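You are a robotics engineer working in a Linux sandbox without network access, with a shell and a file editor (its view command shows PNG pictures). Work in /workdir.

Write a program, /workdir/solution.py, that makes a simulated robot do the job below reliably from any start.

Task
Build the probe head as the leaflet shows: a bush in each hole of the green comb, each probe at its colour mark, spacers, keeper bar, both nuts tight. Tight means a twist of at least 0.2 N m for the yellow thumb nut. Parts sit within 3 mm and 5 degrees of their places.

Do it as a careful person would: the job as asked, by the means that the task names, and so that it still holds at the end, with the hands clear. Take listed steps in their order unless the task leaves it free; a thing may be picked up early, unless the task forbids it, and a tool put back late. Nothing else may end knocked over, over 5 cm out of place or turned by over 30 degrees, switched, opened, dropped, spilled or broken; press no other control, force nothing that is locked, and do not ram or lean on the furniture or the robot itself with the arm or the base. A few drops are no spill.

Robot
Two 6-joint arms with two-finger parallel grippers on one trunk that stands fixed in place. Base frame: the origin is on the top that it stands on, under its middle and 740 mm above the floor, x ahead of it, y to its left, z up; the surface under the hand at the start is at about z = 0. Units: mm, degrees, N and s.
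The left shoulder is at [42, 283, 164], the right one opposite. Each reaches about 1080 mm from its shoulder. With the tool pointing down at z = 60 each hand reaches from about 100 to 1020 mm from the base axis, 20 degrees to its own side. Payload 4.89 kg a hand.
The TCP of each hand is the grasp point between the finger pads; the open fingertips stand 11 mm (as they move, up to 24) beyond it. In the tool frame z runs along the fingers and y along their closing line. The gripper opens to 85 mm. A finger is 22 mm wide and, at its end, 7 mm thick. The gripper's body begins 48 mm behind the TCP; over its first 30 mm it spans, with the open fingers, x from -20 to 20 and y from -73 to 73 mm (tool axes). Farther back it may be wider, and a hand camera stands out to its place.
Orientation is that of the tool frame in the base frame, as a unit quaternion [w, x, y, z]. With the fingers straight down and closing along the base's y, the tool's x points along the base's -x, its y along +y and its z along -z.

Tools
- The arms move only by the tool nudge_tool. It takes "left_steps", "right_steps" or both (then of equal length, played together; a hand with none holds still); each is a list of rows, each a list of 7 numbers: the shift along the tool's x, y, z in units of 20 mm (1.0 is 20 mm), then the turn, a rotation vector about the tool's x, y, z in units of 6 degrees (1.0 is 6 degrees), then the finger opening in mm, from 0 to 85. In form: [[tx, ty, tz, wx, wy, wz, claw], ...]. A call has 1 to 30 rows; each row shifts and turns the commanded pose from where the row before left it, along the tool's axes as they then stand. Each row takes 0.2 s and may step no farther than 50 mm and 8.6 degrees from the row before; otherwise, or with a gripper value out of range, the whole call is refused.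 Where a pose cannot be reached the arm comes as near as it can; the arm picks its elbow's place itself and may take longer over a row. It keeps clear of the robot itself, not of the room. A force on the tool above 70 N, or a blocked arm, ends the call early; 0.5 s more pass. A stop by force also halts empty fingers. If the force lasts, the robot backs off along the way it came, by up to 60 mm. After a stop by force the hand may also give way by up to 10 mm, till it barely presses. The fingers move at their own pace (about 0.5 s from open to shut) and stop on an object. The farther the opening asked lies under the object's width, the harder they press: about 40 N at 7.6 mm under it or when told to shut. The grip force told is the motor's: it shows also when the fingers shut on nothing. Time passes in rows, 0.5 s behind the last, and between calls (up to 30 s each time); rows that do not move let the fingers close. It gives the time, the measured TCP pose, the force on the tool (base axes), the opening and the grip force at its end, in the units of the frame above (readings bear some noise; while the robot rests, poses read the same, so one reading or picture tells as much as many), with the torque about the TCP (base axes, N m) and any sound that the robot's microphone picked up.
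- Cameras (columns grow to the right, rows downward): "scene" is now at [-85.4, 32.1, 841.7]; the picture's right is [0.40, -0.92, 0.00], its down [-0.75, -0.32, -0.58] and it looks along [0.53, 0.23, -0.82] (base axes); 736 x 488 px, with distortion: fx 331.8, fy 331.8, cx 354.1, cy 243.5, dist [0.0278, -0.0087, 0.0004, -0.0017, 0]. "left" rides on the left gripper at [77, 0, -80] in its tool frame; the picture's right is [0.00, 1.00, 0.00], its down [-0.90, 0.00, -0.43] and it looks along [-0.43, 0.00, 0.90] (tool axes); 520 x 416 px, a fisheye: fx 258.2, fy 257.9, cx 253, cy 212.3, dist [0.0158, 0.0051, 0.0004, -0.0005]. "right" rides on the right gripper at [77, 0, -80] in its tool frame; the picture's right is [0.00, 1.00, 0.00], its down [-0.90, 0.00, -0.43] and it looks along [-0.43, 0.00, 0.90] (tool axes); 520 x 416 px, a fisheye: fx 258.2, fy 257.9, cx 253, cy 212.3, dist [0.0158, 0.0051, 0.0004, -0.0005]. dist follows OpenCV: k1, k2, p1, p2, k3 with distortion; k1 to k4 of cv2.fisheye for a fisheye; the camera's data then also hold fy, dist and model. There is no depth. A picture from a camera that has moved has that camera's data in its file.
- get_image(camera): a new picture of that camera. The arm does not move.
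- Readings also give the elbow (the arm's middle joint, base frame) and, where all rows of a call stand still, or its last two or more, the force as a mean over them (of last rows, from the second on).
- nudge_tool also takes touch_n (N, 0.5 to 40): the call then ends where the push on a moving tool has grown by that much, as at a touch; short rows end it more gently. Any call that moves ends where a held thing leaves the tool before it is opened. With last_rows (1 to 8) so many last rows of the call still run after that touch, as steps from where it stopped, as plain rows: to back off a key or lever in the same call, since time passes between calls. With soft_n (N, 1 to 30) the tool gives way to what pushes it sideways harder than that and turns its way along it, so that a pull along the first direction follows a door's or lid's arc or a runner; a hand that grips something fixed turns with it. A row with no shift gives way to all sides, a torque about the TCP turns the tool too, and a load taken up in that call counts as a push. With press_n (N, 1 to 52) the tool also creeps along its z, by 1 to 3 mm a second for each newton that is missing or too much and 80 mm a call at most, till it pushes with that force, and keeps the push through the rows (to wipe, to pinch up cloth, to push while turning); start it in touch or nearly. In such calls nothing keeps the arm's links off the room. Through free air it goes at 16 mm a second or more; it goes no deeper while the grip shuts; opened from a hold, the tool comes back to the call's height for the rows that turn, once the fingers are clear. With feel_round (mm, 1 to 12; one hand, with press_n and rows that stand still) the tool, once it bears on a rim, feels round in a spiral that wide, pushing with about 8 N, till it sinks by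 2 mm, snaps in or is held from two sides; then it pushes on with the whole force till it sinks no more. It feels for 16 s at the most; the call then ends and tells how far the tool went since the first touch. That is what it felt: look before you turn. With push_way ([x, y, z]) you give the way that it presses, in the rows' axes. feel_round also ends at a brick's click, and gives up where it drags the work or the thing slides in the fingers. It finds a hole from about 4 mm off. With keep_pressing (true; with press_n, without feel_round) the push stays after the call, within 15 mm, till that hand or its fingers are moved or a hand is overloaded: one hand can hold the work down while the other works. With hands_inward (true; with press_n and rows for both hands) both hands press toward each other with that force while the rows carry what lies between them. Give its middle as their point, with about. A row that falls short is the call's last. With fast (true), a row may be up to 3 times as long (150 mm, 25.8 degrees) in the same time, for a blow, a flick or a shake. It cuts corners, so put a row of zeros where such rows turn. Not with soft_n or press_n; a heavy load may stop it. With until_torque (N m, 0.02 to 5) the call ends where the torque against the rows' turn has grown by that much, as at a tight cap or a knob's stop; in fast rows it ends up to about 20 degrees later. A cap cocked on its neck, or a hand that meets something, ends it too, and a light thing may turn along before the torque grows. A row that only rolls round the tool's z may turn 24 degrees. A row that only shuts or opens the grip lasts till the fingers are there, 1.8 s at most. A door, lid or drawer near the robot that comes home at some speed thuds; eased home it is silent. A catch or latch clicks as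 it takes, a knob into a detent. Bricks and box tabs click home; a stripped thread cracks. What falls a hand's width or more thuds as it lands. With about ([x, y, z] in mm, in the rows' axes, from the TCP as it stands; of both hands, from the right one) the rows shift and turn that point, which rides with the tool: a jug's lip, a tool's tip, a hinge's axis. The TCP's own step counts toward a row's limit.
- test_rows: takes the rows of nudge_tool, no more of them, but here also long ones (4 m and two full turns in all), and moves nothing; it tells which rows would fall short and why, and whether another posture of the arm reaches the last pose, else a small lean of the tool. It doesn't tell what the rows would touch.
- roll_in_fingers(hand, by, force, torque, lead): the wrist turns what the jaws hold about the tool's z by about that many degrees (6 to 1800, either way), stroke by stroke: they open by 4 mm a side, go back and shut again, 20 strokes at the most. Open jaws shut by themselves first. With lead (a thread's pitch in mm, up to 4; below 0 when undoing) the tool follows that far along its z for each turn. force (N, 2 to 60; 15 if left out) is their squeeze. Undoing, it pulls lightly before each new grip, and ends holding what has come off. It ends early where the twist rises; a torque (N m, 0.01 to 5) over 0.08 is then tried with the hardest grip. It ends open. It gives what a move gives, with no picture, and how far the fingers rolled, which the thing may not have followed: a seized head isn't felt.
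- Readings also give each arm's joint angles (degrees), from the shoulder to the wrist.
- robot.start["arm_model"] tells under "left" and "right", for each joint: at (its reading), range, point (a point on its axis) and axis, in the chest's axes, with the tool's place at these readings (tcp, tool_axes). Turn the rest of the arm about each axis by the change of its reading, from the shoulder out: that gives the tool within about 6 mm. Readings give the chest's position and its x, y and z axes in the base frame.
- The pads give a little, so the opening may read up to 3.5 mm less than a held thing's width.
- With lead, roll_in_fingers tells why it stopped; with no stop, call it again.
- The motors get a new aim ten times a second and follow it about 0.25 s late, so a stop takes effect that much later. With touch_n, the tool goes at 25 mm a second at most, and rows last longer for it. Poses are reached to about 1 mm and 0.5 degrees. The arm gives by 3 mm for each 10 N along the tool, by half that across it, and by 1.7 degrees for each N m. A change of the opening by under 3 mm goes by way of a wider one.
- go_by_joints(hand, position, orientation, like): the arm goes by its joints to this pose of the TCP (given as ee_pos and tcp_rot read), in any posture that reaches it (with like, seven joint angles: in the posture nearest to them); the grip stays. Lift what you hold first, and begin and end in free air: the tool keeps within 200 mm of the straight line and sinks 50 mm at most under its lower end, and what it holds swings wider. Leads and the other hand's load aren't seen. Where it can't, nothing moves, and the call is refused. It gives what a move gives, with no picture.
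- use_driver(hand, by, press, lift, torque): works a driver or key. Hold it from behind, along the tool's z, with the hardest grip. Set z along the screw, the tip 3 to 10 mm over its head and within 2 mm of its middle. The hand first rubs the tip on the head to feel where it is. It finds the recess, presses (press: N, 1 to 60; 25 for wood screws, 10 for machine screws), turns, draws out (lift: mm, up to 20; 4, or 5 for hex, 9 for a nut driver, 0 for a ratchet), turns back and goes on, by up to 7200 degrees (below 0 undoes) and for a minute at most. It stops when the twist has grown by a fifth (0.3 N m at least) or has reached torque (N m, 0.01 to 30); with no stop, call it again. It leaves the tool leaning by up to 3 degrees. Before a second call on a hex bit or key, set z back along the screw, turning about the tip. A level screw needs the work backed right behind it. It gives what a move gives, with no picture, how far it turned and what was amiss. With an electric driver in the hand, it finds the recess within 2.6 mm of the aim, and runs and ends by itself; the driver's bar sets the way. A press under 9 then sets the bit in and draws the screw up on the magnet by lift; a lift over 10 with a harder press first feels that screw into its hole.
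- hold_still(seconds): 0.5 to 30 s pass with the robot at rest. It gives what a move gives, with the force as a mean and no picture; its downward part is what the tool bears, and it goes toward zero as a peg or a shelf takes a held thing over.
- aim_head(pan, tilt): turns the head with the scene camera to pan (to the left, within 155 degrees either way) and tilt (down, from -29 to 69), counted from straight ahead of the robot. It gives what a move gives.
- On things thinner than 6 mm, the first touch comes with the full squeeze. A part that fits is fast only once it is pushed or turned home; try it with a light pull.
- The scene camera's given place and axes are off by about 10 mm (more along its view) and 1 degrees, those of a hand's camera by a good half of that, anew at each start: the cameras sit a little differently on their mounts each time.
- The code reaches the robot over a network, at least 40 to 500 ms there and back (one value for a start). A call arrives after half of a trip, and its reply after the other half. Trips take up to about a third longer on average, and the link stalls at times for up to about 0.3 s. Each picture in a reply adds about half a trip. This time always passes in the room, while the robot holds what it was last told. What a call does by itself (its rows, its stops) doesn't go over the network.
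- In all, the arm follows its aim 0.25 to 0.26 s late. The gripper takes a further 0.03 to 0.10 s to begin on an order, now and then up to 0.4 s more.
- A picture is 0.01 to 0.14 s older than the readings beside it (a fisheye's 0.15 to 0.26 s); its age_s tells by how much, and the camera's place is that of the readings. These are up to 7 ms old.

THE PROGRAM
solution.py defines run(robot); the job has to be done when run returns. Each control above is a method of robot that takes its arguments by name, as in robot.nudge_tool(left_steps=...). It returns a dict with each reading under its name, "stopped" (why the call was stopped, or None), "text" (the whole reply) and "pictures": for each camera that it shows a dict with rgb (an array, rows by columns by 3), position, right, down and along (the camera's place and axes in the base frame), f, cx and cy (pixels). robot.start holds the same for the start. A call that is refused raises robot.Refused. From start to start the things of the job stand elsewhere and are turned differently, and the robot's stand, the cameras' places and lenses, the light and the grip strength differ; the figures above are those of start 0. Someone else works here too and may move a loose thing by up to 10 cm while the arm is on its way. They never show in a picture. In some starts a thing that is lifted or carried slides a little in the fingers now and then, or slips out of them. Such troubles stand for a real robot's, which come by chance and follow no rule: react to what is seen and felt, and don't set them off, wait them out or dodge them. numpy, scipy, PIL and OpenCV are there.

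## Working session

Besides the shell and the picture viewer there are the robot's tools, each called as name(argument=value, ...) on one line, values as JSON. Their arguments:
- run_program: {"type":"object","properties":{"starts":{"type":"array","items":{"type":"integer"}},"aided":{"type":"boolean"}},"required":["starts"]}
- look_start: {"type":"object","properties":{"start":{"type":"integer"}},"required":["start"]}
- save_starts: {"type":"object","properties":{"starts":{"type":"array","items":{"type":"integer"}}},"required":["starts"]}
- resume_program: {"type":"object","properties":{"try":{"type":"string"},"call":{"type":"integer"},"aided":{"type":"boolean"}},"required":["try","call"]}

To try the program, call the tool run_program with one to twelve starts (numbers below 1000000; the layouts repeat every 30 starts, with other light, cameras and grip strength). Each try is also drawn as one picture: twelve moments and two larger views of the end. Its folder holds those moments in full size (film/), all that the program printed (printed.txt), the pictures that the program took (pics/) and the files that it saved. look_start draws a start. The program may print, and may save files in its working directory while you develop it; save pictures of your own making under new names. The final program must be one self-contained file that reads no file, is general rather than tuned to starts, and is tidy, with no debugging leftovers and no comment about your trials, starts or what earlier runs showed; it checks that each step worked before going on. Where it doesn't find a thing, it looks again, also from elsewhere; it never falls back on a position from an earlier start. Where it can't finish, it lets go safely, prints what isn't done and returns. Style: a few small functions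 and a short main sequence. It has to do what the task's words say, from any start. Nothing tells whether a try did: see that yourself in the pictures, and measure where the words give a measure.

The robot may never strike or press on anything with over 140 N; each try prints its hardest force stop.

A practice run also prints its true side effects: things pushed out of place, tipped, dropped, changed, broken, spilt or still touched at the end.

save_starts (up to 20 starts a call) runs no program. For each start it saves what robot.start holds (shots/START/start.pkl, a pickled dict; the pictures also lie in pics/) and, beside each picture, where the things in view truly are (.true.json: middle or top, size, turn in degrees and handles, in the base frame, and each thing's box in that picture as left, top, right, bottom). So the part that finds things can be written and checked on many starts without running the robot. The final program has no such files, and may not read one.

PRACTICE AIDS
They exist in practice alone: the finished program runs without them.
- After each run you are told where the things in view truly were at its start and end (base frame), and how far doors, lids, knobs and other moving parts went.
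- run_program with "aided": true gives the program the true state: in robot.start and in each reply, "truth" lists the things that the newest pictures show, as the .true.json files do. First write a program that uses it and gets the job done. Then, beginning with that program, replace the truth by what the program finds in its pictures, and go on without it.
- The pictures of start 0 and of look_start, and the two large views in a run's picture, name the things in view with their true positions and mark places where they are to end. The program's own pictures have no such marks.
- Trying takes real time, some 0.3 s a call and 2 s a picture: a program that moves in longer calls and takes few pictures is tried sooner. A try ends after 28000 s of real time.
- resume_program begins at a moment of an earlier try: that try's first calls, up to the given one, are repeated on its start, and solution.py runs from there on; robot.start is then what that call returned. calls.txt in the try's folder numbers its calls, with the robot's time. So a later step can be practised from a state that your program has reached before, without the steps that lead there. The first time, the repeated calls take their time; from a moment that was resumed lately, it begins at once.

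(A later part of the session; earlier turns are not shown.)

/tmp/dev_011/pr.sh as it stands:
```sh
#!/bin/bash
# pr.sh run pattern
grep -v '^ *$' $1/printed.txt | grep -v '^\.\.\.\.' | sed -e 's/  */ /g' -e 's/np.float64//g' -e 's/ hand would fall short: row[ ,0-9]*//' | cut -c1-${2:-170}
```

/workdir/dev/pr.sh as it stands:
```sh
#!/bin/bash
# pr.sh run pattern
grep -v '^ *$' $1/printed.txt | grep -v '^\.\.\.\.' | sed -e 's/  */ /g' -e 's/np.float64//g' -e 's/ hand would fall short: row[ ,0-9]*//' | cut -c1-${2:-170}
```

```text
truly, at the end (base frame, mm): green probe comb middle [222.0, 129.0, 49.0], turned -9.0 degrees; insulating bush middle [205.0, 131.0, 47.0], turned -117.0 degrees; red contact probe middle [205.0, 131.0, 62.0], turned -38.0 degrees; insulating bush middle [169.0, 138.0, 47.0], turned -125.0 degrees; black contact probe middle [311.0, 115.0, 62.0], turned -136.0 degrees; insulating bush middle [134.0, 143.0, 47.0], turned -94.0 degrees; red contact probe middle [134.0, 143.0, 62.0], turned -117.0 degrees; insulating bush middle [276.0, 122.0, 47.0], turned 16.0 degrees; black contact probe middle [239.0, 125.0, 63.0], turned -118.0 degrees; insulating bush middle [311.0, 115.0, 47.0], turned 59.0 degrees; red contact probe middle [277.0, 122.0, 62.0], turned -118.0 degrees; insulating bush middle [239.0, 126.0, 48.0], turned 103.0 degrees; black contact probe middle [169.0, 138.0, 62.0], turned -104.0 degrees; keeper bar middle [233.0, 106.0, 80.0], turned 77.0 degrees; steel spacer middle [348.0, 110.0, 68.0], turned 149.0 degrees; steel spacer middle [96.0, 149.0, 68.0], turned -33.0 degrees
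r posture of the arm reac
#781 1069s pick ('left', 'keeper bar [170.  558.6  18. ] t0 s0.42', '[153.2 595.3  45.9] yaw 115 p -30.0 l 0.0')
#784 1079s look_closely d [ 1.  -0.3 -3.6] s0.67 
#787 1083s look_closely d [-0.1 -0.3 -0.2] s0.88 
#790 1087s pick ('held [22.3  0.  44.2] r [  0.  -29.7   0. ] s0.00', 30.2) 
   #794 1097s ['insert'] nudge z 200.6 [2.8 0.6 2.6] stopped in row 10 (left hand): the force on the tool passed its limit at 98 N (the readings are from after the stop); the commanded pose is now the measured one
Trying again: the left hand was stopped on its way.
   #797 1098s ['insert'] nudge z 200.3 [-0.5  0.7  0.2] stopped in row 4 (left hand): the held thing left the tool; the commanded pose is now the measured one
Trying again: the keeper bar slipped out of the fingers.
#806 1110s inspect None 
#818 1121s survey  
Not done: no keeper bar is in sight.
#821 1133s cpu 146
.............................................................................................................................................................................................................................................................................................................................................................................................................................................................................................................................................................................................................................................................................................................................................................................................................................................................................................................................................................................................................................................................................................................................................................................................................................................................................................................................................................................................................................................................................................................................................................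...................................................................................................

start 10: the program ran to its end; ended at 1156 s after 706 calls; force stops 0; side effects: none; picture: runs/012_start10/film.png
truly, at the start (base frame, mm): green probe comb middle [247.0, 152.0, 49.0], turned -148.0 degrees; insulating bush middle [391.0, 508.0, 29.0], turned -47.0 degrees; red contact probe middle [368.0, -105.0, 50.0], turned -90.0 degrees; insulating bush middle [368.0, 415.0, 29.0], turned -90.0 degrees; black contact probe middle [428.0, -105.0, 50.0], turned -90.0 degrees; insulating bush middle [368.0, 355.0, 29.0], turned -90.0 degrees; red contact probe middle [368.0, -165.0, 50.0], turned -90.0 degrees; insulating bush middle [473.0, 517.0, 19.0], turned 1.0 degrees; black contact probe middle [428.0, -165.0, 50.0], turned -90.0 degrees; insulating bush middle [487.0, 414.0, 19.0], turned 48.0 degrees; red contact probe middle [368.0, -225.0, 50.0], turned -90.0 degrees; insulating bush middle [431.0, 243.0, 19.0], turned -68.0 degrees; black contact probe middle [428.0, -225.0, 50.0], turned -90.0 degrees; keeper bar middle [298.0, 455.0, 22.0], turned -90.0 degrees; steel spacer middle [285.0, -67.0, 20.0], turned 48.0 degrees; steel spacer middle [203.0, -135.0, 12.0], turned 30.0 degrees
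truly, at the end (base frame, mm): green probe comb middle [247.0, 152.0, 49.0], turned -148.0 degrees; insulating bush middle [201.0, 124.0, 47.0], turned -49.0 degrees; red contact probe middle [368.0, -105.0, 50.0], turned -90.0 degrees; insulating bush middle [323.0, 200.0, 47.0], turned -80.0 degrees; black contact probe middle [428.0, -105.0, 50.0], turned -90.0 degrees; insulating bush middle [294.0, 180.0, 47.0], turned -79.0 degrees; red contact probe middle [368.0, -165.0, 50.0], turned -90.0 degrees; insulating bush middle [232.0, 143.0, 47.0], turned 8.0 degrees; black contact probe middle [428.0, -165.0, 50.0], turned -90.0 degrees; insulating bush middle [263.0, 161.0, 47.0], turned 55.0 degrees; red contact probe middle [368.0, -225.0, 50.0], turned -90.0 degrees; insulating bush middle [384.0, 257.0, 10.0], turned 122.0 degrees; black contact probe middle [428.0, -225.0, 50.0], turned -90.0 degrees; keeper bar middle [298.0, 455.0, 22.0], turned -90.0 degrees; steel spacer middle [285.0, -67.0, 20.0], turned 48.0 degrees; steel spacer middle [203.0, -135.0, 12.0], turned 30.0 degrees
 clear posture 
#627 1005s pick ('right', 'bush [309.6 320.7  39.8] t92 s0.54', '[269.6 320.   57.9] yaw 1 p 30.0 l 0.0')
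Trying again: the bush is not where it was seen.
#638 1024s inspect None 
#653 1035s survey buT82_41(370,253) buT68_34(317,388) (12 cpu)
Trying again: the bush is not where it was seen.
#666 1074s inspect None 
#678 1087s survey buT94_53(275,320) buT81_47(370,253) buT94_44(277,318) buT95_35(316,318) buT81_34(315,320) buT85_30(276,535) buT89_30(276,558) (12 cpu)
#681 1102s look_closely d [1.6 0.2 6.2] s0.46 
Trying again: the left hand cannot get at the bush.
#688 1114s inspect None 
#700 1127s survey buT85_30(276,535) buT89_30(276,558) buT81_51(370,253) buT75_35(249,183) buT75_35(304,362) bu34(261,169) bu34(286,188) buT87_31(251,396) buT70_30(442,328) (13 cpu)
Trying again: the bush is not where it was seen.
Not done: the bush could not be fitted.
#706 1156s cpu 321
................................................................................................................................................................................................................................................................................................................................................................................................................................................................................................................................................................................................................................................................................................................................................................................................................................................................................................................................................................................................................................................................................................................................................................................................................................................................................................................................................................................................................................................................................................................................................................................................................................................................

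start 12: the program ran to its end; ended at 1311 s after 642 calls; force stops 0; side effects: none; picture: runs/012_start12/film.png
truly, at the start (base frame, mm): green probe comb middle [274.0, 176.0, 49.0], turned 173.0 degrees; insulating bush middle [364.0, 515.0, 27.0], turned -124.0 degrees; red contact probe middle [368.0, -105.0, 50.0], turned -90.0 degrees; insulating bush middle [368.0, 415.0, 29.0], turned -90.0 degrees; black contact probe middle [428.0, -105.0, 50.0], turned -90.0 degrees; insulating bush middle [343.0, 315.0, 27.0], turned 162.0 degrees; red contact probe middle [368.0, -165.0, 50.0], turned -90.0 degrees; insulating bush middle [436.0, 517.0, 27.0], turned -119.0 degrees; black contact probe middle [428.0, -165.0, 50.0], turned -90.0 degrees; insulating bush middle [428.0, 415.0, 29.0], turned -90.0 degrees; red contact probe middle [368.0, -225.0, 50.0], turned -90.0 degrees; insulating bush middle [455.0, 295.0, 19.0], turned -31.0 degrees; black contact probe middle [428.0, -225.0, 50.0], turned -90.0 degrees; keeper bar middle [298.0, 455.0, 22.0], turned -90.0 degrees; steel spacer middle [294.0, -42.0, 8.0], turned -6.0 degrees; steel spacer middle [281.0, -191.0, 20.0], turned 0.0 degrees
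truly, at the end (base frame, mm): green probe comb middle [274.0, 156.0, 49.0], turned 173.0 degrees; red contact probe middle [291.0, 153.0, 62.0], turned -130.0 degrees; insulating bush middle [363.0, 144.0, 47.0], turned -119.0 degrees; black contact probe middle [257.0, 157.0, 62.0], turned -134.0 degrees; red contact probe middle [363.0, 145.0, 62.0], turned -112.0 degrees; black contact probe middle [327.0, 149.0, 62.0], turned -112.0 degrees; insulating bush middle [327.0, 149.0, 47.0], turned -120.0 degrees; red contact probe middle [220.0, 162.0, 62.0], turned -111.0 degrees; black contact probe middle [184.0, 166.0, 62.0], turned -100.0 degrees; keeper bar middle [274.0, 155.0, 84.0], turned 173.0 degrees; steel spacer middle [401.0, 140.0, 68.0], turned -28.0 degrees; yellow thumb nut middle [147.0, 170.0, 96.0], turned 12.0 degrees; yellow thumb nut middle [401.0, 141.0, 96.0], turned 114.0 degrees; teal t-shirt middle [330.0, -578.0, 48.0], its own corners (two of the hem, then the upper outer ends) [[339.0, -672.0, 7.0], [312.0, -568.0, 6.0], [460.0, -659.0, 16.0], [271.0, -647.0, 5.0]], the middle of its top edge [363.0, -468.0, 9.0], 12% lying open; laundry bin middle [353.0, -570.0, 45.0], turned 0.0 degrees; probe kit board middle [358.0, -205.0, 27.0], turned -90.0 degrees
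   0.2 30. ] r [ 0.  -0.3  0. ] s0.50 
#633 1146s aim ('[147.1 170.6 133.2] yaw -7 p 0.1 l -0.2', '[274.4 155.7  -0. ] t0 s0.34') 
   #634 1149s ['insert'] nudge z 125.2 [ 0.  -0.4  0.2] stopped in row 7 (right hand): TOUCH
   #635 1153s ['insert'] nudge z 124.9 [ 0.  -1.2  1.8] the right tool went since the first touch: [0.0, 0.1, -0.2] | stopped in row 5 (right hand): it sank and bears again, or is held from two sides; the commanded pose is now the measured one
   #636 1223s ['screw_down'] roll_ z 122.2 [-0.2  0.4  0.3] fingers rolled: 1160.0 | strokes: 7
   #637 1302s ['screw_down'] roll_ z 120.0 [ 0.2 -0.4 -0.3] fingers rolled: 1060.0 | strokes: 8 | stopped: the twist at the wrist rose to the torque asked for
#637 1302s screw_down ('[146.8 170.4 119.8] yaw -9 p 0.1 l -0.2', [-128, 128]) 
#640 1304s inspect nut [146.8 169.8  87.8] t0 s0.58 
The probe head is built.
#642 1310s cpu 97
.............................................................................................................................................................................................................................................................................................................................................................................................................................................................................................................................................................................................................................................................................................................................................................................................................................................................................................................................................................................................................................................................................................................................................................................................................................................................................................................................................................................................................................................................................................................................................................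...................................................................................................

start 15: the program ran to its end; ended at 1206 s after 658 calls; force stops 0; side effects: none; picture: runs/012_start15/film.png
truly, at the start (base frame, mm): green probe comb middle [314.0, 265.0, 49.0], turned -120.0 degrees; insulating bush middle [361.0, 633.0, 29.0], turned -87.0 degrees; red contact probe middle [368.0, 45.0, 50.0], turned -90.0 degrees; insulating bush middle [364.0, 573.0, 29.0], turned -87.0 degrees; black contact probe middle [428.0, 45.0, 50.0], turned -90.0 degrees; insulating bush middle [406.0, 482.0, 29.0], turned -128.0 degrees; red contact probe middle [368.0, -15.0, 50.0], turned -90.0 degrees; insulating bush middle [421.0, 636.0, 29.0], turned -87.0 degrees; black contact probe middle [428.0, -15.0, 50.0], turned -90.0 degrees; insulating bush middle [463.0, 579.0, 19.0], turned -156.0 degrees; red contact probe middle [368.0, -75.0, 50.0], turned -90.0 degrees; insulating bush middle [472.0, 425.0, 19.0], turned 26.0 degrees; black contact probe middle [428.0, -75.0, 50.0], turned -90.0 degrees; keeper bar middle [292.0, 609.0, 22.0], turned -87.0 degrees; steel spacer middle [278.0, 65.0, 20.0], turned -138.0 degrees; steel spacer middle [320.0, 15.0, 20.0], turned 135.0 degrees
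truly, at the end (base frame, mm): green probe comb middle [314.0, 265.0, 49.0], turned -120.0 degrees; red contact probe middle [287.0, 217.0, 62.0], turned -75.0 degrees; black contact probe middle [341.0, 311.0, 62.0], turned -73.0 degrees; red contact probe middle [359.0, 342.0, 62.0], turned -71.0 degrees; black contact probe middle [304.0, 249.0, 62.0], turned -71.0 degrees; insulating bush middle [270.0, 187.0, 47.0], turned -98.0 degrees; red contact probe middle [323.0, 280.0, 62.0], turned -56.0 degrees; black contact probe middle [270.0, 186.0, 62.0], turned -47.0 degrees; keeper bar middle [314.0, 265.0, 84.0], turned -120.0 degrees; steel spacer middle [250.0, 155.0, 68.0], turned -122.0 degrees; yellow thumb nut middle [378.0, 376.0, 96.0], turned -149.0 degrees; yellow thumb nut middle [182.0, -101.0, 8.0], turned -151.0 degrees; teal t-shirt middle [330.0, -428.0, 48.0], its own corners (two of the hem, then the upper outer ends) [[339.0, -522.0, 7.0], [312.0, -418.0, 6.0], [460.0, -509.0, 16.0], [271.0, -497.0, 5.0]], the middle of its top edge [363.0, -318.0, 9.0], 12% lying open; laundry bin middle [353.0, -420.0, 45.0], turned 0.0 degrees; probe kit board middle [358.0, -55.0, 27.0], turned -90.0 degrees
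 0.0 degrees)
Trying again: the right hand was stopped on its way.
   #654 1199s ['inspect'] nudge z 300.1 [-0.8  0.8 -0.1] right hand out of reach, approached as far as the arm can: row 1 (row 1: joint 3 at its end (1 is at the shoulder); short by 8.0 mm and 0.0 degrees)
Trying again: the right hand was stopped on its way.
   #655 1200s ['inspect'] nudge z 305.7 [0.4 0.3 0.1] right hand out of reach, approached as far as the arm can: row 1 (row 1: joint 3 at its end (1 is at the shoulder); short by 7.0 mm and 0.0 degrees)
Trying again: the right hand was stopped on its way.
   #656 1201s ['inspect'] nudge z 310.3 [ 0.1 -0.1  0.2] right hand out of reach, approached as far as the arm can: row 1 (row 1: joint 3 at its end (1 is at the shoulder); short by 6.0 mm and 0.0 degrees)
Trying again: the right hand was stopped on its way.
Not done: the nut could not be fitted.
#658 1206s cpu 158
.............................................................................................................................................................................................................................................................................................................................................................................................................................................................................................................................................................................................................................................................................................................................................................................................................................................................................................................................................................................................................................................................................................................................................................................................................................................................................................................................................................................................................................................................................................................................................................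...................................................................................................

start 19: the program ran to its end; ended at 1349 s after 652 calls; force stops 0; side effects: none; picture: runs/012_start19/film.png
truly, at the start (base frame, mm): green probe comb middle [198.0, 168.0, 49.0], turned -145.0 degrees; insulating bush middle [367.0, 563.0, 27.0], turned -176.0 degrees; red contact probe middle [368.0, -55.0, 50.0], turned -90.0 degrees; insulating bush middle [368.0, 465.0, 29.0], turned -90.0 degrees; black contact probe middle [428.0, -55.0, 50.0], turned -90.0 degrees; insulating bush middle [356.0, 335.0, 19.0], turned 82.0 degrees; red contact probe middle [368.0, -115.0, 50.0], turned -90.0 degrees; insulating bush middle [489.0, 550.0, 19.0], turned 152.0 degrees; black contact probe middle [428.0, -115.0, 50.0], turned -90.0 degrees; insulating bush middle [462.0, 461.0, 29.0], turned -60.0 degrees; red contact probe middle [368.0, -175.0, 50.0], turned -90.0 degrees; insulating bush middle [472.0, 343.0, 13.0], turned 48.0 degrees; black contact probe middle [428.0, -175.0, 50.0], turned -90.0 degrees; keeper bar middle [298.0, 505.0, 22.0], turned -90.0 degrees; steel spacer middle [222.0, -79.0, 12.0], turned 47.0 degrees; steel spacer middle [317.0, -106.0, 20.0], turned 35.0 degrees
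truly, at the end (base frame, mm): green probe comb middle [198.0, 167.0, 49.0], turned -145.0 degrees; red contact probe middle [154.0, 137.0, 62.0], turned -82.0 degrees; black contact probe middle [183.0, 157.0, 62.0], turned -82.0 degrees; red contact probe middle [271.0, 219.0, 62.0], turned -81.0 degrees; black contact probe middle [242.0, 199.0, 62.0], turned -80.0 degrees; red contact probe middle [213.0, 178.0, 62.0], turned -81.0 degrees; black contact probe middle [124.0, 116.0, 62.0], turned -66.0 degrees; keeper bar middle [198.0, 167.0, 84.0], turned -145.0 degrees; yellow thumb nut middle [93.0, 94.0, 96.0], turned -157.0 degrees; yellow thumb nut middle [303.0, 240.0, 96.0], turned 69.0 degrees; teal t-shirt middle [330.0, -528.0, 48.0], its own corners (two of the hem, then the upper outer ends) [[339.0, -622.0, 7.0], [312.0, -518.0, 6.0], [460.0, -609.0, 16.0], [271.0, -597.0, 5.0]], the middle of its top edge [363.0, -418.0, 9.0], 12% lying open; laundry bin middle [353.0, -520.0, 45.0], turned 0.0 degrees; probe kit board middle [358.0, -155.0, 27.0], turned -90.0 degrees; probe head leaflet middle [583.0, -66.0, 133.0], turned -92.0 degrees
2 l 0.1', '[199.4 167.4  -0. ] t0 s0.44') 
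   #643 1181s ['insert'] nudge z 127.0 [ 0.8 -0.4  0.5] stopped in row 7 (right hand): TOUCH
   #644 1186s ['insert'] nudge z 125.5 [-0.3 -0.8  0. ] the right tool went since the first touch: [0.6, -0.9, 0.1] | stopped in row 5 (right hand): it sank and bears again, or is held from two sides; the commanded pose is now the measured one
   #645 1247s ['screw_down'] roll_ z 122.9 [-0.3  0.2  0.6] fingers rolled: 1010.0 | strokes: 7
   #646 1316s ['screw_down'] roll_ z 119.2 [-0.1 -0.8  0.4] fingers rolled: 1080.0 | strokes: 7
   #647 1340s ['screw_down'] roll_ z 119.1 [0.2 0.1 1.1] fingers rolled: 148.0 | strokes: 3 | stopped: the twist at the wrist rose to the torque asked for
#647 1340s screw_down ('[ 93.5  93.7 118.8] yaw 2 p 0.6 l -0.0', [-128, 128]) 
#650 1343s inspect nut [94.5 93.5 86.8] t0 s0.66 
The probe head is built.
#652 1349s cpu 78
........................................................................................................................................................................................................................................................................................................................................................................................................................................................................................................................................................................................................................................................................................................................................................................................................................................................................................................................................................................................................................................................................................................................................................................................................................................................................................................................................................................................................................................................................................................................................................................................................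........................................................

start 2: the program ran to its end; ended at 1640 s after 722 calls; force stops 0; side effects: none; picture: runs/012_start2/film.png
truly, at the start (base frame, mm): green probe comb middle [306.0, 264.0, 49.0], turned -5.0 degrees; insulating bush middle [368.0, 575.0, 29.0], turned -90.0 degrees; red contact probe middle [368.0, -5.0, 50.0], turned -90.0 degrees; insulating bush middle [368.0, 515.0, 29.0], turned -90.0 degrees; black contact probe middle [428.0, -5.0, 50.0], turned -90.0 degrees; insulating bush middle [368.0, 455.0, 29.0], turned -90.0 degrees; red contact probe middle [368.0, -65.0, 50.0], turned -90.0 degrees; insulating bush middle [475.0, 578.0, 19.0], turned -7.0 degrees; black contact probe middle [428.0, -65.0, 50.0], turned -90.0 degrees; insulating bush middle [428.0, 515.0, 29.0], turned -90.0 degrees; red contact probe middle [368.0, -125.0, 50.0], turned -90.0 degrees; insulating bush middle [396.0, 406.0, 27.0], turned -142.0 degrees; black contact probe middle [428.0, -125.0, 50.0], turned -90.0 degrees; keeper bar middle [298.0, 555.0, 22.0], turned -90.0 degrees; steel spacer middle [322.0, -14.0, 20.0], turned -45.0 degrees; steel spacer middle [238.0, -42.0, 12.0], turned 14.0 degrees
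truly, at the end (base frame, mm): green probe comb middle [324.0, 194.0, 49.0], turned -5.0 degrees; red contact probe middle [378.0, 189.0, 62.0], turned -124.0 degrees; black contact probe middle [342.0, 192.0, 62.0], turned -125.0 degrees; red contact probe middle [307.0, 196.0, 62.0], turned -127.0 degrees; black contact probe middle [270.0, 198.0, 62.0], turned -122.0 degrees; red contact probe middle [235.0, 202.0, 62.0], turned -124.0 degrees; black contact probe middle [414.0, 188.0, 62.0], turned -123.0 degrees; keeper bar middle [324.0, 194.0, 84.0], turned 176.0 degrees; steel spacer middle [452.0, 184.0, 68.0], turned -33.0 degrees; yellow thumb nut middle [452.0, 184.0, 96.0], turned 161.0 degrees; yellow thumb nut middle [197.0, 204.0, 96.0], turned 69.0 degrees; teal t-shirt middle [330.0, -478.0, 48.0], its own corners (two of the hem, then the upper outer ends) [[339.0, -572.0, 7.0], [312.0, -468.0, 6.0], [460.0, -559.0, 16.0], [271.0, -547.0, 5.0]], the middle of its top edge [363.0, -368.0, 9.0], 12% lying open; laundry bin middle [353.0, -470.0, 45.0], turned 0.0 degrees; probe kit board middle [358.0, -105.0, 27.0], turned -90.0 degrees
1 l 0.1', '[325.1 192.9  -0. ] t0 s0.53') 
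   #712 1464s ['insert'] nudge z 124.8 [-0.2 -0.1  0.4] stopped in row 7 (left hand): TOUCH
   #713 1469s ['insert'] nudge z 124.8 [0.5 0.  0.2] the left tool went since the first touch: [0.2, -0.1, 0.0] | stopped in row 5 (left hand): it sank and bears again, or is held from two sides; the commanded pose is now the measured one
   #714 1531s ['screw_down'] roll_ z 120.2 [-0.4  0.5  0.8] fingers rolled: 1060.0 | strokes: 7
   #715 1601s ['screw_down'] roll_ z 117.4 [-1.  -0.1  0. ] fingers rolled: 1080.0 | strokes: 7
   #716 1624s ['screw_down'] roll_ z 117.1 [ 0.   0.1 -0.1] fingers rolled: 55.0 | strokes: 2 | stopped: the twist at the wrist rose to the torque asked for
#716 1624s screw_down ('[452.5 183.7 117.6] yaw 4 p -0.5 l 0.2', [-128, 128]) 
#719 1627s inspect nut [453.4 183.3  86.9] t0 s0.65 
The probe head is built.
#722 1640s cpu 181
........................................................................................................................................................................................................................................................................................................................................................................................................................................................................................................................................................................................................................................................................................................................................................................................................................................................................................................................................................................................................................................................................................................................................................................................................................................................................................................................................................................................................................................................................................................................................................................................................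........................................................

start 9: the program ran to its end; ended at 1470 s after 773 calls; force stops 0; side effects: none; picture: runs/012_start9/film.png
truly, at the start (base frame, mm): green probe comb middle [208.0, 220.0, 49.0], turned 44.0 degrees; insulating bush middle [368.0, 575.0, 29.0], turned -90.0 degrees; red contact probe middle [368.0, -5.0, 50.0], turned -90.0 degrees; insulating bush middle [367.0, 454.0, 29.0], turned -19.0 degrees; black contact probe middle [428.0, -5.0, 50.0], turned -90.0 degrees; insulating bush middle [413.0, 358.0, 19.0], turned 101.0 degrees; red contact probe middle [368.0, -65.0, 50.0], turned -90.0 degrees; insulating bush middle [481.0, 597.0, 19.0], turned 98.0 degrees; black contact probe middle [428.0, -65.0, 50.0], turned -90.0 degrees; insulating bush middle [473.0, 513.0, 19.0], turned 69.0 degrees; red contact probe middle [368.0, -125.0, 50.0], turned -90.0 degrees; insulating bush middle [471.0, 425.0, 19.0], turned 175.0 degrees; black contact probe middle [428.0, -125.0, 50.0], turned -90.0 degrees; keeper bar middle [298.0, 555.0, 22.0], turned -90.0 degrees; steel spacer middle [246.0, -4.0, 8.0], turned -88.0 degrees; steel spacer middle [324.0, -96.0, 20.0], turned -65.0 degrees
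truly, at the end (base frame, mm): green probe comb middle [234.0, 189.0, 49.0], turned 44.0 degrees; red contact probe middle [273.0, 226.0, 62.0], turned -85.0 degrees; black contact probe middle [247.0, 201.0, 62.0], turned -90.0 degrees; red contact probe middle [169.0, 127.0, 62.0], turned -72.0 degrees; black contact probe middle [196.0, 152.0, 62.0], turned -69.0 degrees; red contact probe middle [221.0, 177.0, 62.0], turned -67.0 degrees; black contact probe middle [299.0, 251.0, 62.0], turned -68.0 degrees; keeper bar middle [235.0, 190.0, 84.0], turned -136.0 degrees; yellow thumb nut middle [142.0, 100.0, 96.0], turned -138.0 degrees; yellow thumb nut middle [326.0, 278.0, 96.0], turned -50.0 degrees; teal t-shirt middle [330.0, -478.0, 48.0], its own corners (two of the hem, then the upper outer ends) [[339.0, -572.0, 7.0], [312.0, -468.0, 6.0], [460.0, -559.0, 16.0], [271.0, -547.0, 5.0]], the middle of its top edge [363.0, -368.0, 9.0], 12% lying open; laundry bin middle [353.0, -470.0, 45.0], turned 0.0 degrees; probe kit board middle [358.0, -105.0, 27.0], turned -90.0 degrees
0.2 l -0.2', '[234.7 188.2  -0. ] t0 s0.54') 
   #763 1303s ['insert'] nudge z 124.6 [0.4 0.  0.4] stopped in row 7 (left hand): TOUCH
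   #764 1308s ['insert'] nudge z 124.4 [ 0.9 -0.3  1. ] the left tool went since the first touch: [0.1, 0.2, -0.2] | stopped in row 5 (left hand): it sank and bears again, or is held from two sides; the commanded pose is now the measured one
   #765 1369s ['screw_down'] roll_ z 119.6 [-0.5 -0.2  0.5] fingers rolled: 1100.0 | strokes: 7
   #766 1436s ['screw_down'] roll_ z 117.2 [ 0.   0.3 -0.1] fingers rolled: 1080.0 | strokes: 7
   #767 1456s ['screw_down'] roll_ z 117.1 [0.6 0.5 0.4] fingers rolled: 1.0 | strokes: 2 | stopped: the twist at the wrist rose to the torque asked for
#767 1456s screw_down ('[327.  277.9 118. ] yaw 16 p -0.9 l 0.5', [-128, 128]) 
#770 1459s inspect nut [326.9 277.4  87.8] t0 s0.70 
The probe head is built.
#773 1470s cpu 186
................................................................................................................................................................................................................................................................................................................................................................................................................................................................................................................................................................................................................................................................................................................................................................................................................................................................................................................................................................................................................................................................................................................................................................................................................................................................................................................................................................................................................................................................................................................................................................................................................................................................

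start 11: the program ran to its end; ended at 1234 s after 578 calls; force stops 0; side effects: none; picture: runs/012_start11/film.png
truly, at the start (base frame, mm): green probe comb middle [261.0, 188.0, 49.0], turned -12.0 degrees; insulating bush middle [361.0, 568.0, 29.0], turned -92.0 degrees; red contact probe middle [368.0, -5.0, 50.0], turned -90.0 degrees; insulating bush middle [359.0, 508.0, 29.0], turned -92.0 degrees; black contact probe middle [428.0, -5.0, 50.0], turned -90.0 degrees; insulating bush middle [344.0, 413.0, 28.0], turned -87.0 degrees; red contact probe middle [368.0, -65.0, 50.0], turned -90.0 degrees; insulating bush middle [421.0, 566.0, 29.0], turned -92.0 degrees; black contact probe middle [428.0, -65.0, 50.0], turned -90.0 degrees; insulating bush middle [419.0, 506.0, 29.0], turned -92.0 degrees; red contact probe middle [368.0, -125.0, 50.0], turned -90.0 degrees; insulating bush middle [409.0, 372.0, 10.0], turned 175.0 degrees; black contact probe middle [428.0, -125.0, 50.0], turned -90.0 degrees; keeper bar middle [290.0, 550.0, 22.0], turned -92.0 degrees; steel spacer middle [175.0, -20.0, 12.0], turned 15.0 degrees; steel spacer middle [330.0, -103.0, 20.0], turned 70.0 degrees
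truly, at the end (base frame, mm): green probe comb middle [273.0, 145.0, 49.0], turned -12.0 degrees; red contact probe middle [185.0, 164.0, 62.0], turned -139.0 degrees; black contact probe middle [290.0, 141.0, 62.0], turned -137.0 degrees; insulating bush middle [326.0, 134.0, 47.0], turned -170.0 degrees; red contact probe middle [326.0, 134.0, 62.0], turned -140.0 degrees; black contact probe middle [361.0, 127.0, 62.0], turned -124.0 degrees; red contact probe middle [255.0, 148.0, 62.0], turned -125.0 degrees; insulating bush middle [361.0, 127.0, 47.0], turned 1.0 degrees; black contact probe middle [220.0, 157.0, 62.0], turned -117.0 degrees; keeper bar middle [272.0, 145.0, 84.0], turned 168.0 degrees; steel spacer middle [399.0, 119.0, 68.0], turned 55.0 degrees; yellow thumb nut middle [148.0, 172.0, 96.0], turned 134.0 degrees; yellow thumb nut middle [398.0, 119.0, 96.0], turned -60.0 degrees; teal t-shirt middle [331.0, -478.0, 48.0], its own corners (two of the hem, then the upper outer ends) [[339.0, -572.0, 7.0], [312.0, -467.0, 6.0], [460.0, -558.0, 16.0], [271.0, -547.0, 5.0]], the middle of its top edge [363.0, -368.0, 9.0], 12% lying open; laundry bin middle [353.0, -470.0, 45.0], turned 0.0 degrees; probe kit board middle [358.0, -105.0, 27.0], turned -90.0 degrees
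 strokes: 7
   #565 1144s ['screw_down'] roll_ z 123.9 [ 0.8 -1.  -0.2] fingers rolled: 760.0 | strokes: 7
   #566 1172s ['screw_down'] roll_ z 129.8 [-0.4 -0.4  1. ] fingers rolled: 180.0 | strokes: 2 | stopped: the grip shut on nothing
   #567 1174s ['screw_down'] roll_ z 129.8 [-0.6  0.7  1. ] fingers rolled: 0.0 | strokes: 0 | stopped: the jaws are shut, and hold nothing
#567 1174s screw_down ('[385.7 123.  129.4] yaw 79 p 0.1 l -12.6', [-128]) 
#570 1177s inspect nut [398.3 119.2  88.2] t0 s0.68 
#570 1177s screw_again (128, np.float64(0.2176185800781667))
   #574 1226s ['screw_down'] roll_ z 117.7 [0.1 0.1 0. ] fingers rolled: 514.0 | strokes: 6 | stopped: the twist at the wrist rose to the torque asked for
#574 1226s screw_down ('[398.7 118.6 117.3] yaw 53 p -0.3 l 0.2', [-128, 128]) 
#576 1228s inspect nut [398.  118.4  87.2] t0 s0.70 
The probe head is built.
#578 1234s cpu 95
.............................................................................................................................................................................................................................................................................................................................................................................................................................................................................................................................................................................................................................................................................................................................................................................................................................................................................................................................................................................................................................................................................................................................................................................................................................................................................................................................................................................................................................................................................................................................................................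...................................................................................................
```

```bash
cd /workdir; dev/pr.sh runs/012_start1 200 | grep -v "look_at_held\|test \[" | head -120
```

```text
#21 28s overview ('left', '[242.7 66.8 0. ] t0 s0.72', -8, '[ 345.8 -164.2 0. ] t0 s0.62') (9 cpu)
#21 28s add =========== bush -90
#39 49s survey ke84(246,456) bu78(316,415) bu68(335,296) bu68(441,440) bu64(348,515) buT81_57(403,274) buT82_50(435,547) buT80_41(225,440) buT91_38(267,433) buT80_33(218,542) buT101_30(221,308) (11 cp
#40 49s pick ('left', 'bush [316.8 416. 10.6] t0 s0.78', '[316.8 416. 64.6] yaw 32 p 0.0 l 0.0')
#43 63s look_closely d [ 0.2 -0.4 0.2] s0.83 
#46 66s look_closely d [-0.2 -0.1 0.6] s0.87 
#49 70s pick ('held [-0.1 0. 53.7] r [ 0. -0.2 0. ] s0.00', 23.2) 
#59 84s aim ('[155.2 79.7 114.2] yaw -8 p -0.1 l -0.1', '[243.1 66.5 -0. ] t0 s0.68') 
 #61 88s ['insert'] nudge z 82.4 [-0.6 0.7 0.1] stopped in row 7 (left hand): TOUCH
#64 91s inspect bush [154.1 79.4 28.4] t0 s0.79 
#64 91s add =========== bush -54
#65 91s pick ('left', 'bush [335.7 297. 0.3] t0 s0.68', '[335.7 297. 54.3] yaw -4 p 0.0 l 0.0')
#68 95s look_closely d [ 0.6 -0.3 0. ] s0.72 
#70 98s look_closely d [0.1 0.1 0.1] s0.71 
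#73 102s pick ('held [ 0.9 0. 53.8] r [0. 0. 0.] s0.00', 22.6) 
#80 112s aim ('[190.9 73.6 114.6] yaw -8 p 0.3 l 0.0', '[242.9 66.8 -0. ] t0 s0.64') 
 #82 116s ['insert'] nudge z 81.6 [-0.1 -0.3 -0.1] stopped in row 7 (left hand): TOUCH
#85 119s inspect bush [190.4 74.3 28.9] t0 s0.81 
#85 119s add =========== bush -18
#86 119s pick ('left', 'bush [441.9 440.9 0.3] t0 s0.68', '[441.9 440.9 54.3] yaw 30 p 0.0 l 0.0')
#89 124s look_closely d [ 0.4 -0.3 0.2] s0.74 
#91 126s look_closely d [-0.1 -0.1 0.2] s0.76 
#94 130s pick ('held [ 0.4 0. 55.1] r [0. 0.1 0. ] s0.00', 24.2) 
#103 143s aim ('[225.7 68.9 115.6] yaw -8 p 0.6 l 0.2', '[243. 66.7 -0. ] t0 s0.65') 
 #104 144s ['insert'] nudge z 111.1 [-0.5 -1. -0.2] stopped in row 5 (left hand): TOUCH
 #105 162s ['insert'] nudge z 90.9 [ 0.1 0.9 -1.5] the left tool went since the first touch: [-4.0, 2.1, -20.0] | stopped in row 5 (left hand): it sank and bears again, or is held from two sides; the 
 #106 163s ['insert'] nudge z 90.6 [ 0.1 -1.2 -0.8] stopped in row 2 (left hand): TOUCH
#109 166s inspect bush [224.6 69.9 28.2] t0 s0.79 
#109 166s add =========== bush 18
#110 166s pick ('left', 'bush [348.7 515.9 8.5] t0 s0.64', '[350.6 518.2 64.1] yaw 52 p -10.0 l 0.0')
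#113 171s look_closely d [ 0.4 -0.1 0.1] s0.68 
#115 174s look_closely d [-0.1 -0. 0. ] s0.72 
#118 177s pick ('held [-6.5 0. 55.3] r [ 0. -10.1 0. ] s0.00', 24.0) 
#127 190s aim ('[265. 63.6 116.7] yaw -8 p -9.8 l -0.1', '[242.8 66.7 -0. ] t0 s0.67') 
#132 197s inspect bush [260.7 64.3 28.9] t0 s0.78 
#132 197s add =========== bush 54
#136 202s look_closely d [ 0.5 -0. 0.2] s0.58 
#137 202s pick ('left', 'bush [433.2 289.8 7.7] t82 s0.58', '[398.4 271.2 31.7] yaw 28 p 20.0 l 0.0')
#140 206s look_closely d [ 0.6 -0.3 0.4] s0.54 
#142 209s look_closely d [ 0.3 0.3 -0.5] s0.57 
#145 213s pick ('held [-28.3 0. 36.5] r [ 0. -61.7 0. ] s0.00', 22.0) 
#155 229s aim ('[277.8 60.2 102.8] yaw 172 p -61.9 l 0.1', '[242.2 65.9 -0. ] t0 s0.47') 
 #156 231s ['insert'] nudge z 92.2 [0.2 0.9 0.2] stopped in row 9 (left hand): TOUCH
 #157 250s ['insert'] nudge z 77.0 [-2. -3.7 8.8] the left tool went since the first touch: [-0.1, 1.5, 0.0]
 #158 251s ['insert'] nudge z 77.1 [-0.1 -4.4 1. ] stopped in row 2 (left hand): TOUCH
#161 254s inspect bush [295.3 59.4 28.1] t0 s0.81 
#161 254s add =========== bush 90
#166 265s look_closely d [ 0.4 0.4 -0.1] s0.58 
#167 265s pick ('left', 'bush [411.2 526. 8.6] t83 s0.58', '[433.7 545.7 31.3] yaw 41 p 10.0 l 0.0')
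#170 268s look_closely d [ 0.3 -0. -1.7] s0.68 
 #172 272s ['pick'] nudge z 30.4 [0.7 0.6 0.9] stopped in row 8 (left hand): TOUCH
#173 272s look_closely d [-0. -0.2 0.5] s0.66 
#176 276s pick ('held [34.3 0. 17.4] r [ 0. 93. 0.] s0.00', 22.3) 
#176 276s put_down (1, array([331., 700., 8.]), (0.1))
 #183 290s ['put_down'] nudge z 30.7 [0.5 0.1 0.1] stopped in row 7 (left hand): TOUCH
#189 301s look_closely d [ 0. -0.1 -0.1] s0.58 
#193 301s pick ('left', 'bush [331. 699.9 7.9] t82 s0.58', '[303. 672.3 32. ] yaw 45 p 20.0 l 0.0')
#196 306s look_closely d [-0.2 -0.2 0.5] s0.58 
 #197 308s ['pick'] nudge z 36.4 [ 0.5 0.1 -0.3] left hand out of reach, approached as far as the arm can: row 8 (row 8: the arm would meet the robot's body; short by 5.0 mm and 0.0 degrees)
Trying again: the fingers met something beside the bush.
#205 322s inspect None 
#217 335s survey buT101_30(221,308) buT83_50(307,677) buT78_42(456,404) buT95_37(227,554) buT78_37(456,382) buT98_35(122,378) buT93_33(225,550) buT93_30(226,577) (15 cpu)
#220 353s look_closely d [1.2 0.2 7.5] s0.41 
Trying again: the left hand cannot get at the bush.
#227 365s inspect None 
#239 378s survey buT83_50(307,677) buT94_54(224,322) buT85_53(263,322) buT90_41(264,320) buT93_38(225,542) buT82_35(218,313) buT93_34(226,565) buT92_30(226,541) bu30(241,363) (14 cpu)
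#242 396s look_closely d [ 0.3 -0.3 4.7] s0.45 
#243 396s pick ('left', 'bush [258.1 322.8 46. ] t103 s0.45', '[229.6 317.3 62.8] yaw 0 p -15.0 l 15.0')
Trying again: the bush is not where it was seen.
#254 411s inspect None 
#264 420s survey buT83_50(307,677) buT93_38(225,542) buT93_34(226,565) buT92_30(226,541) (11 cpu)
#267 435s look_closely d [ 0.4 -0.6 -0.9] s0.57 
#271 435s pick ('left', 'bush [330.8 700. 7.7] t82 s0.57', '[302.8 672.3 31.8] yaw 45 p 20.0 l 0.0')
#274 440s look_closely d [ 0.3 -0.3 0.6] s0.57 
 #276 443s ['pick'] nudge z 35.8 [ 0. -0.2 0.3] left hand out of reach, approached as far as the arm can: row 7 (row 7: the arm would meet the robot's body; short by 4.0 mm and 0.0 degrees)
Trying again: the fingers met something beside the bush.
#284 457s inspect None 
#296 470s survey buT83_49(307,677) buT79_43(457,404) buT93_38(226,556) buT93_36(225,542) buT97_35(122,379) buT79_34(456,383) buT93_30(226,578) buT84_30(225,568) buT89_30(410,375) (17 cpu)
#299 490s look_closely d [ 0.7 -0.1 -0.1] s0.46 
Trying again: the left hand cannot get at the bush.
#306 504s inspect None 
#316 516s survey buT79_43(457,404) buT79_34(456,383) buT83_46(307,677) buT73_35(392,512) buT72_34(275,472) buT73_33(274,450) buT73_33(403,473) buT73_33(274,362) buT73_32(275,416) (16 cpu)
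#319 534s look_closely d [ 4.9 -2.9 6.2] s0.43 
#320 534s pick ('left', 'bush [365.8 508.9 35.4] t85 s0.43', '[384.8 513.9 57.1] yaw 90 p -15.0 l 0.0')
#323 538s look_closely d [-1.3 0.5 -1. ] s0.43 
Trying again: the bush is not where it was seen.
#334 554s inspect None 
#346 568s survey buT83_50(307,677) buT79_38(456,372) buT79_38(456,404) buT94_37(225,550) buT95_37(227,554) buT91_33(226,579) buT89_30(411,370) (14 cpu)
#349 585s look_closely d [ 1. -3.1 6.9] s0.38 
#350 585s pick ('left', 'bush [425.4 369.6 13.5] t91 s0.38', '[459.7 363.7 38.5] yaw -0 p -15.0 l 15.0')
Trying again: the bush is not where it was seen.
#361 602s inspect None 
#373 613s survey buT83_50(307,677) buT94_37(225,550) buT95_37(227,554) buT91_33(226,579) buT98_35(456,405) buT90_34(265,442) buT82_32(264,319) buT88_32(202,381) buT90_31(236,335) (11 cpu)
#376 627s look_closely d [ 0.5 0.2 -0.8] s0.45 
#377 627s pick ('left', 'bush [259.4 550.7 30.2] t93 s0.45', '[240.4 555.6 49.2] yaw 90 p -15.0 l 0.0')
Trying again: the bush is not where it was seen.
#388 644s inspect None 
#398 656s survey buT98_35(456,405) buT82_32(264,319) buT90_31(236,335) buT83_45(307,676) buT72_36(275,473) buT81_34(225,434) buT73_33(274,361) buT72_33(275,418) buT72_32(275,436) buT78_31(226,548) (14
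Trying again: the bush is not where it was seen.
#408 683s inspect None 
#420 696s survey buT82_32(264,319) buT90_31(236,335) buT83_47(308,676) buT79_38(456,404) buT94_36(226,557) buT93_34(225,556) buT91_32(226,579) buT89_30(410,367) (16 cpu)
#423 716s look_closely d [2.6 2.5 4.8] s0.53 
Trying again: the left hand cannot get at the bush.
#430 727s inspect None 
#442 739s survey buT83_47(308,676) buT94_36(226,557) buT93_34(225,556) buT91_32(226,579) buT73_35(467,355) (14 cpu)
Trying again: the bush is not where it was seen.
#452 766s inspect None 
#464 778s survey buT83_47(308,676) buT94_36(226,557) buT93_34(225,556) buT91_32(226,579) buT85_37(263,319) buT92_35(235,334) buT88_34(407,448) buT79_33(456,404) buT89_32(407,423) buT94_30(227,528) buT
Trying again: the bush is not where it was seen.
#474 806s inspect None 
#486 818s survey buT83_47(308,676) buT94_36(226,557) buT93_34(225,556) buT91_32(226,579) buT94_30(227,528) buT91_30(225,525) buT75_35(254,365) buT87_34(264,404) buT87_32(264,423) buT77_32(439,460) buT
#489 833s look_closely d [ 1.7 -2.4 7.3] s0.36 
#490 833s pick ('left', 'bush [224.1 362.7 37.8] t88 s0.36', '[267.6 362.9 55.6] yaw 0 p -50.0 l 0.0')
#493 838s look_closely d [ 1.3 -1. 1.8] s0.35 
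Trying again: the bush is not where it was seen.
#504 853s inspect None 
#515 863s survey buT83_47(308,676) buT94_36(226,557) buT93_34(225,556) buT91_32(226,579) buT96_51(252,309) buT96_51(239,308) buT80_40(404,417) buT78_40(261,322) buT80_37(404,378) buT82_36(237,344) buT
#518 880s look_closely d [ 2.3 2.4 -5.2] s0.40 
Trying again: the left hand cannot get at the bush.
#525 891s inspect None 
```

```bash
cd /workdir; dev/pr.sh runs/012_start10 200 | grep -v "look_at_held\|test \[" | awk '/bush 90/{f=1} f' | head -40; echo; echo ======5; dev/pr.sh runs/012_start5 220 | awk '/spacer 128/{f=1} f' | head -24;  echo ======15; dev/pr.sh runs/012_start15 220 | grep -v look_at_held | awk '/nut 128/{f=1} f' | head -50
```

```text
#158 213s add =========== bush 90
#162 219s look_closely d [-0.1 0.2 -0.3] s0.54 
#163 219s pick ('left', 'bush [430.2 243.3 38.4] t180 s0.54', '[423.5 257.3 42.2] yaw -64 p 30.0 l 0.0')
#166 224s look_closely d [ 0.5 -0.8 -0.3] s0.57 
#169 227s look_closely d [ 0.2 -0.2 -0.1] s0.63 
#172 232s pick ('held [-12.1 -0. 10.7] r [ -0. -149.8 -0. ] s0.00', 16.0) 
#172 232s put_down (1, array([391., 260., 8.]), (0.1))
 #177 241s ['put_down'] nudge z 37.0 [0.9 0.2 0.4] stopped in row 8 (left hand): TOUCH
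#183 249s look_closely d [3.2 0.1 6.2] s0.42 
Trying again: the left hand cannot get at the bush.
#190 260s inspect None 
#202 272s survey buT84_50(313,320) buT82_47(369,253) buT94_35(274,320) buT89_30(251,391) buT87_30(251,369) (16 cpu)
#205 291s look_closely d [4.1 0.5 3.2] s0.57 
#206 291s pick ('left', 'bush [284.7 320.6 38.8] t90 s0.57', '[328.3 320. 55.4] yaw -1 p -50.0 l 0.0')
#209 295s look_closely d [2.4 0.2 5. ] s0.53 
#212 299s look_closely d [0. 0.4 0. ] s0.37 
Trying again: the fingers did not close on the bush.
#223 314s inspect None 
#235 327s survey buT82_49(370,253) buT75_37(247,181) buT98_37(230,177) bu36(288,186) buT72_33(304,364) bu32(258,170) buT94_32(251,378) buT85_31(250,398) bu30(232,152) buT93_30(251,337) (16 cpu)
Trying again: the bush is not where it was seen.
#245 356s inspect None 
#257 368s survey buT72_33(304,364) buT94_32(251,378) buT85_31(250,398) buT93_30(251,337) buT83_33(369,253) (12 cpu)
#260 382s look_closely d [1.6 0.8 2.9] s0.65 
Trying again: the left hand cannot get at the bush.
#267 394s inspect None 
#279 406s survey buT86_50(313,319) buT81_46(369,253) buT94_42(274,320) buT94_33(284,392) buT77_32(317,395) (16 cpu)
#282 425s look_closely d [ 1.7 0.3 -1.5] s0.56 
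#283 425s pick ('left', 'bush [309.5 320.8 39.8] t92 s0.56', '[279.3 320.9 57.2] yaw -0 p -10.0 l 0.0')
Trying again: the bush is not where it was seen.
#294 440s inspect None 
#307 452s survey buT82_52(370,253) (13 cpu)
#310 468s look_closely d [-0.2 0.7 0.2] s0.61 
Trying again: the left hand cannot get at the bush.
#317 479s inspect None 
#329 491s survey buT96_50(275,320) buT84_50(313,320) buT82_47(369,253) (17 cpu)
#332 510s look_closely d [ 1. -0.2 -1.8] s0.55 
#333 510s pick ('left', 'bush [309. 320.7 40.4] t93 s0.55', '[282. 320.3 57.9] yaw 1 p -30.0 l 0.0')
#336 514s look_closely d [-2.7 0.4 5.8] s0.39 
Trying again: the bush is not where it was seen.
#347 530s inspect None 

======5
#372 625s add =========== spacer 128
#376 632s look_closely d [ 0. 0.5 -0.1] s0.61 
#377 632s pick ('right', 'spacer [229.3 -69.7 8.9] t90 s0.61', '[251.3 -70.3 29.3] yaw 178 p 20.0 l 0.0')
#380 640s look_closely d [-0. -0.1 0.1] s0.43 
#383 644s look_closely d [-0.2 -1.4 -0.3] s0.45 
#386 648s pick ('held [-13.6 0. 26.6] r [ 0. -70. 0.] s0.00', 16.5) 
Trying again: the spacer cannot be brought to its seat as it is held.
Trying again: the spacer cannot be brought to its seat as it is held.
#386 648s put_down (13, array([170., -80., 0.]), (1.0))
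Trying again: the right hand finds no clear way.
#387 648s put_down (13, array([170., -80., 0.]), (1.0))
Trying again: the right hand finds no clear way.
#388 648s put_down (13, array([170., -80., 0.]), (1.0))
Trying again: the right hand finds no clear way.
#389 648s put_down (13, array([170., -80., 0.]), (1.0))
Trying again: the right hand finds no clear way.
#390 648s put_down (13, array([170., -80., 0.]), (1.0))
Trying again: the right hand finds no clear way.
#391 648s put_down (13, array([170., -80., 0.]), (1.0))
Trying again: the right hand finds no clear way.
#392 648s put_down (13, array([170., -80., 0.]), (1.0))
Trying again: the right hand finds no clear way.
#393 648s put_down (13, array([170., -80., 0.]), (1.0))
Trying again: the right hand finds no clear way.
======15
#618 1134s add =========== nut 128
 #619 test ['park']: right(row 4: joint 3 at its end (1 is at the shoulder); short by 19.0 mm and 0.0 degrees; another posture of the arm 
 #620 test ['park']: right(row 4: joint 3 at its end (1 is at the shoulder); short by 19.0 mm and 0.0 degrees; another posture of the arm 
Trying again: the right arm cannot get out of the way.
#628 1147s inspect None 
#638 1156s survey nu77(182,-100) nuT74_35(528,530) (8 cpu)
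Trying again: the right hand cannot get at the nut.
 #639 1184s ['inspect'] nudge z 206.8 [ 0. -0.2 1. ] right hand out of reach, approached as far as the arm can: row 2 (row 2: joint 3 at its end (1 is at the shoulder); short by 11.0 mm and 0.0 degrees)
Trying again: the right hand was stopped on its way.
 #640 1186s ['inspect'] nudge z 212.8 [-0.2 0.4 -0.7] right hand out of reach, approached as far as the arm can: row 1 (row 1: joint 3 at its end (1 is at the shoulder); short by 7.0 mm and 0.0 degrees)
Trying again: the right hand was stopped on its way.
 #641 1187s ['inspect'] nudge z 222.9 [-0.6 0.1 -0.5] right hand out of reach, approached as far as the arm can: row 2 (row 2: joint 3 at its end (1 is at the shoulder); short by 12.0 mm and 0.0 degrees)
Trying again: the right hand was stopped on its way.
 #642 1188s ['inspect'] nudge z 227.7 [-0.8 0.3 -0.2] right hand out of reach, approached as far as the arm can: row 1 (row 1: joint 3 at its end (1 is at the shoulder); short by 7.0 mm and 0.0 degrees)
Trying again: the right hand was stopped on its way.
 #643 1188s ['inspect'] nudge z 233.6 [0. 0.3 0.3] right hand out of reach, approached as far as the arm can: row 1 (row 1: joint 3 at its end (1 is at the shoulder); short by 7.0 mm and 0.0 degrees)
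Trying again: the right hand was stopped on its way.
 #644 1190s ['inspect'] nudge z 244.4 [ 0.1 -0.2 0. ] right hand out of reach, approached as far as the arm can: row 2 (row 2: joint 3 at its end (1 is at the shoulder); short by 13.0 mm and 0.0 degrees)
Trying again: the right hand was stopped on its way.
 #645 1190s ['inspect'] nudge z 250.8 [-0.6 0.8 0.3] right hand out of reach, approached as far as the arm can: row 1 (row 1: joint 3 at its end (1 is at the shoulder); short by 7.0 mm and 0.0 degrees)
Trying again: the right hand was stopped on its way.
 #646 1191s ['inspect'] nudge z 254.7 [ 0.7 -0.2 0. ] right hand out of reach, approached as far as the arm can: row 1 (row 1: joint 3 at its end (1 is at the shoulder); short by 6.0 mm and 0.0 degrees)
Trying again: the right hand was stopped on its way.
 #647 1192s ['inspect'] nudge z 266.7 [-0.2 -0.3 -0.6] right hand out of reach, approached as far as the arm can: row 2 (row 2: joint 3 at its end (1 is at the shoulder); short by 13.0 mm and 0.0 degrees)
Trying again: the right hand was stopped on its way.
 #648 1193s ['inspect'] nudge z 272.0 [-0.6 -0.4 -0.6] right hand out of reach, approached as far as the arm can: row 1 (row 1: joint 3 at its end (1 is at the shoulder); short by 7.0 mm and 0.0 degrees)
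Trying again: the right hand was stopped on its way.
 #649 1194s ['inspect'] nudge z 276.9 [ 0.4 -0.3 0.5] right hand out of reach, approached as far as the arm can: row 1 (row 1: joint 3 at its end (1 is at the shoulder); short by 6.0 mm and 0.0 degrees)
Trying again: the right hand was stopped on its way.
 #650 1195s ['inspect'] nudge z 281.9 [ 0.5 -0.9 0.1] right hand out of reach, approached as far as the arm can: row 1 (row 1: joint 3 at its end (1 is at the shoulder); short by 7.0 mm and 0.0 degrees)
Trying again: the right hand was stopped on its way.
 #651 1196s ['inspect'] nudge z 286.2 [ 0.4 -0.5 -0.6] right hand out of reach, approached as far as the arm can: row 1 (row 1: joint 3 at its end (1 is at the shoulder); short by 8.0 mm and 0.0 degrees)
Trying again: the right hand was stopped on its way.
 #652 1197s ['inspect'] nudge z 291.5 [ 0.5 -0.4 -0.8] right hand out of reach, approached as far as the arm can: row 1 (row 1: joint 3 at its end (1 is at the shoulder); short by 7.0 mm and 0.0 degrees)
Trying again: the right hand was stopped on its way.
 #653 1198s ['inspect'] nudge z 295.9 [-0.9 0.3 0.1] right hand out of reach, approached as far as the arm can: row 1 (row 1: joint 3 at its end (1 is at the shoulder); short by 6.0 mm and 0.0 degrees)
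Trying again: the right hand was stopped on its way.
 #654 1199s ['inspect'] nudge z 300.1 [-0.8 0.8 -0.1] right hand out of reach, approached as far as the arm can: row 1 (row 1: joint 3 at its end (1 is at the shoulder); short by 8.0 mm and 0.0 degrees)
Trying again: the right hand was stopped on its way.
 #655 1200s ['inspect'] nudge z 305.7 [0.4 0.3 0.1] right hand out of reach, approached as far as the arm can: row 1 (row 1: joint 3 at its end (1 is at the shoulder); short by 7.0 mm and 0.0 degrees)
Trying again: the right hand was stopped on its way.
 #656 1201s ['inspect'] nudge z 310.3 [ 0.1 -0.1 0.2] right hand out of reach, approached as far as the arm can: row 1 (row 1: joint 3 at its end (1 is at the shoulder); short by 6.0 mm and 0.0 degrees)
Trying again: the right hand was stopped on its way.
Not done: the nut could not be fitted.
#658 1206s cpu 158
```

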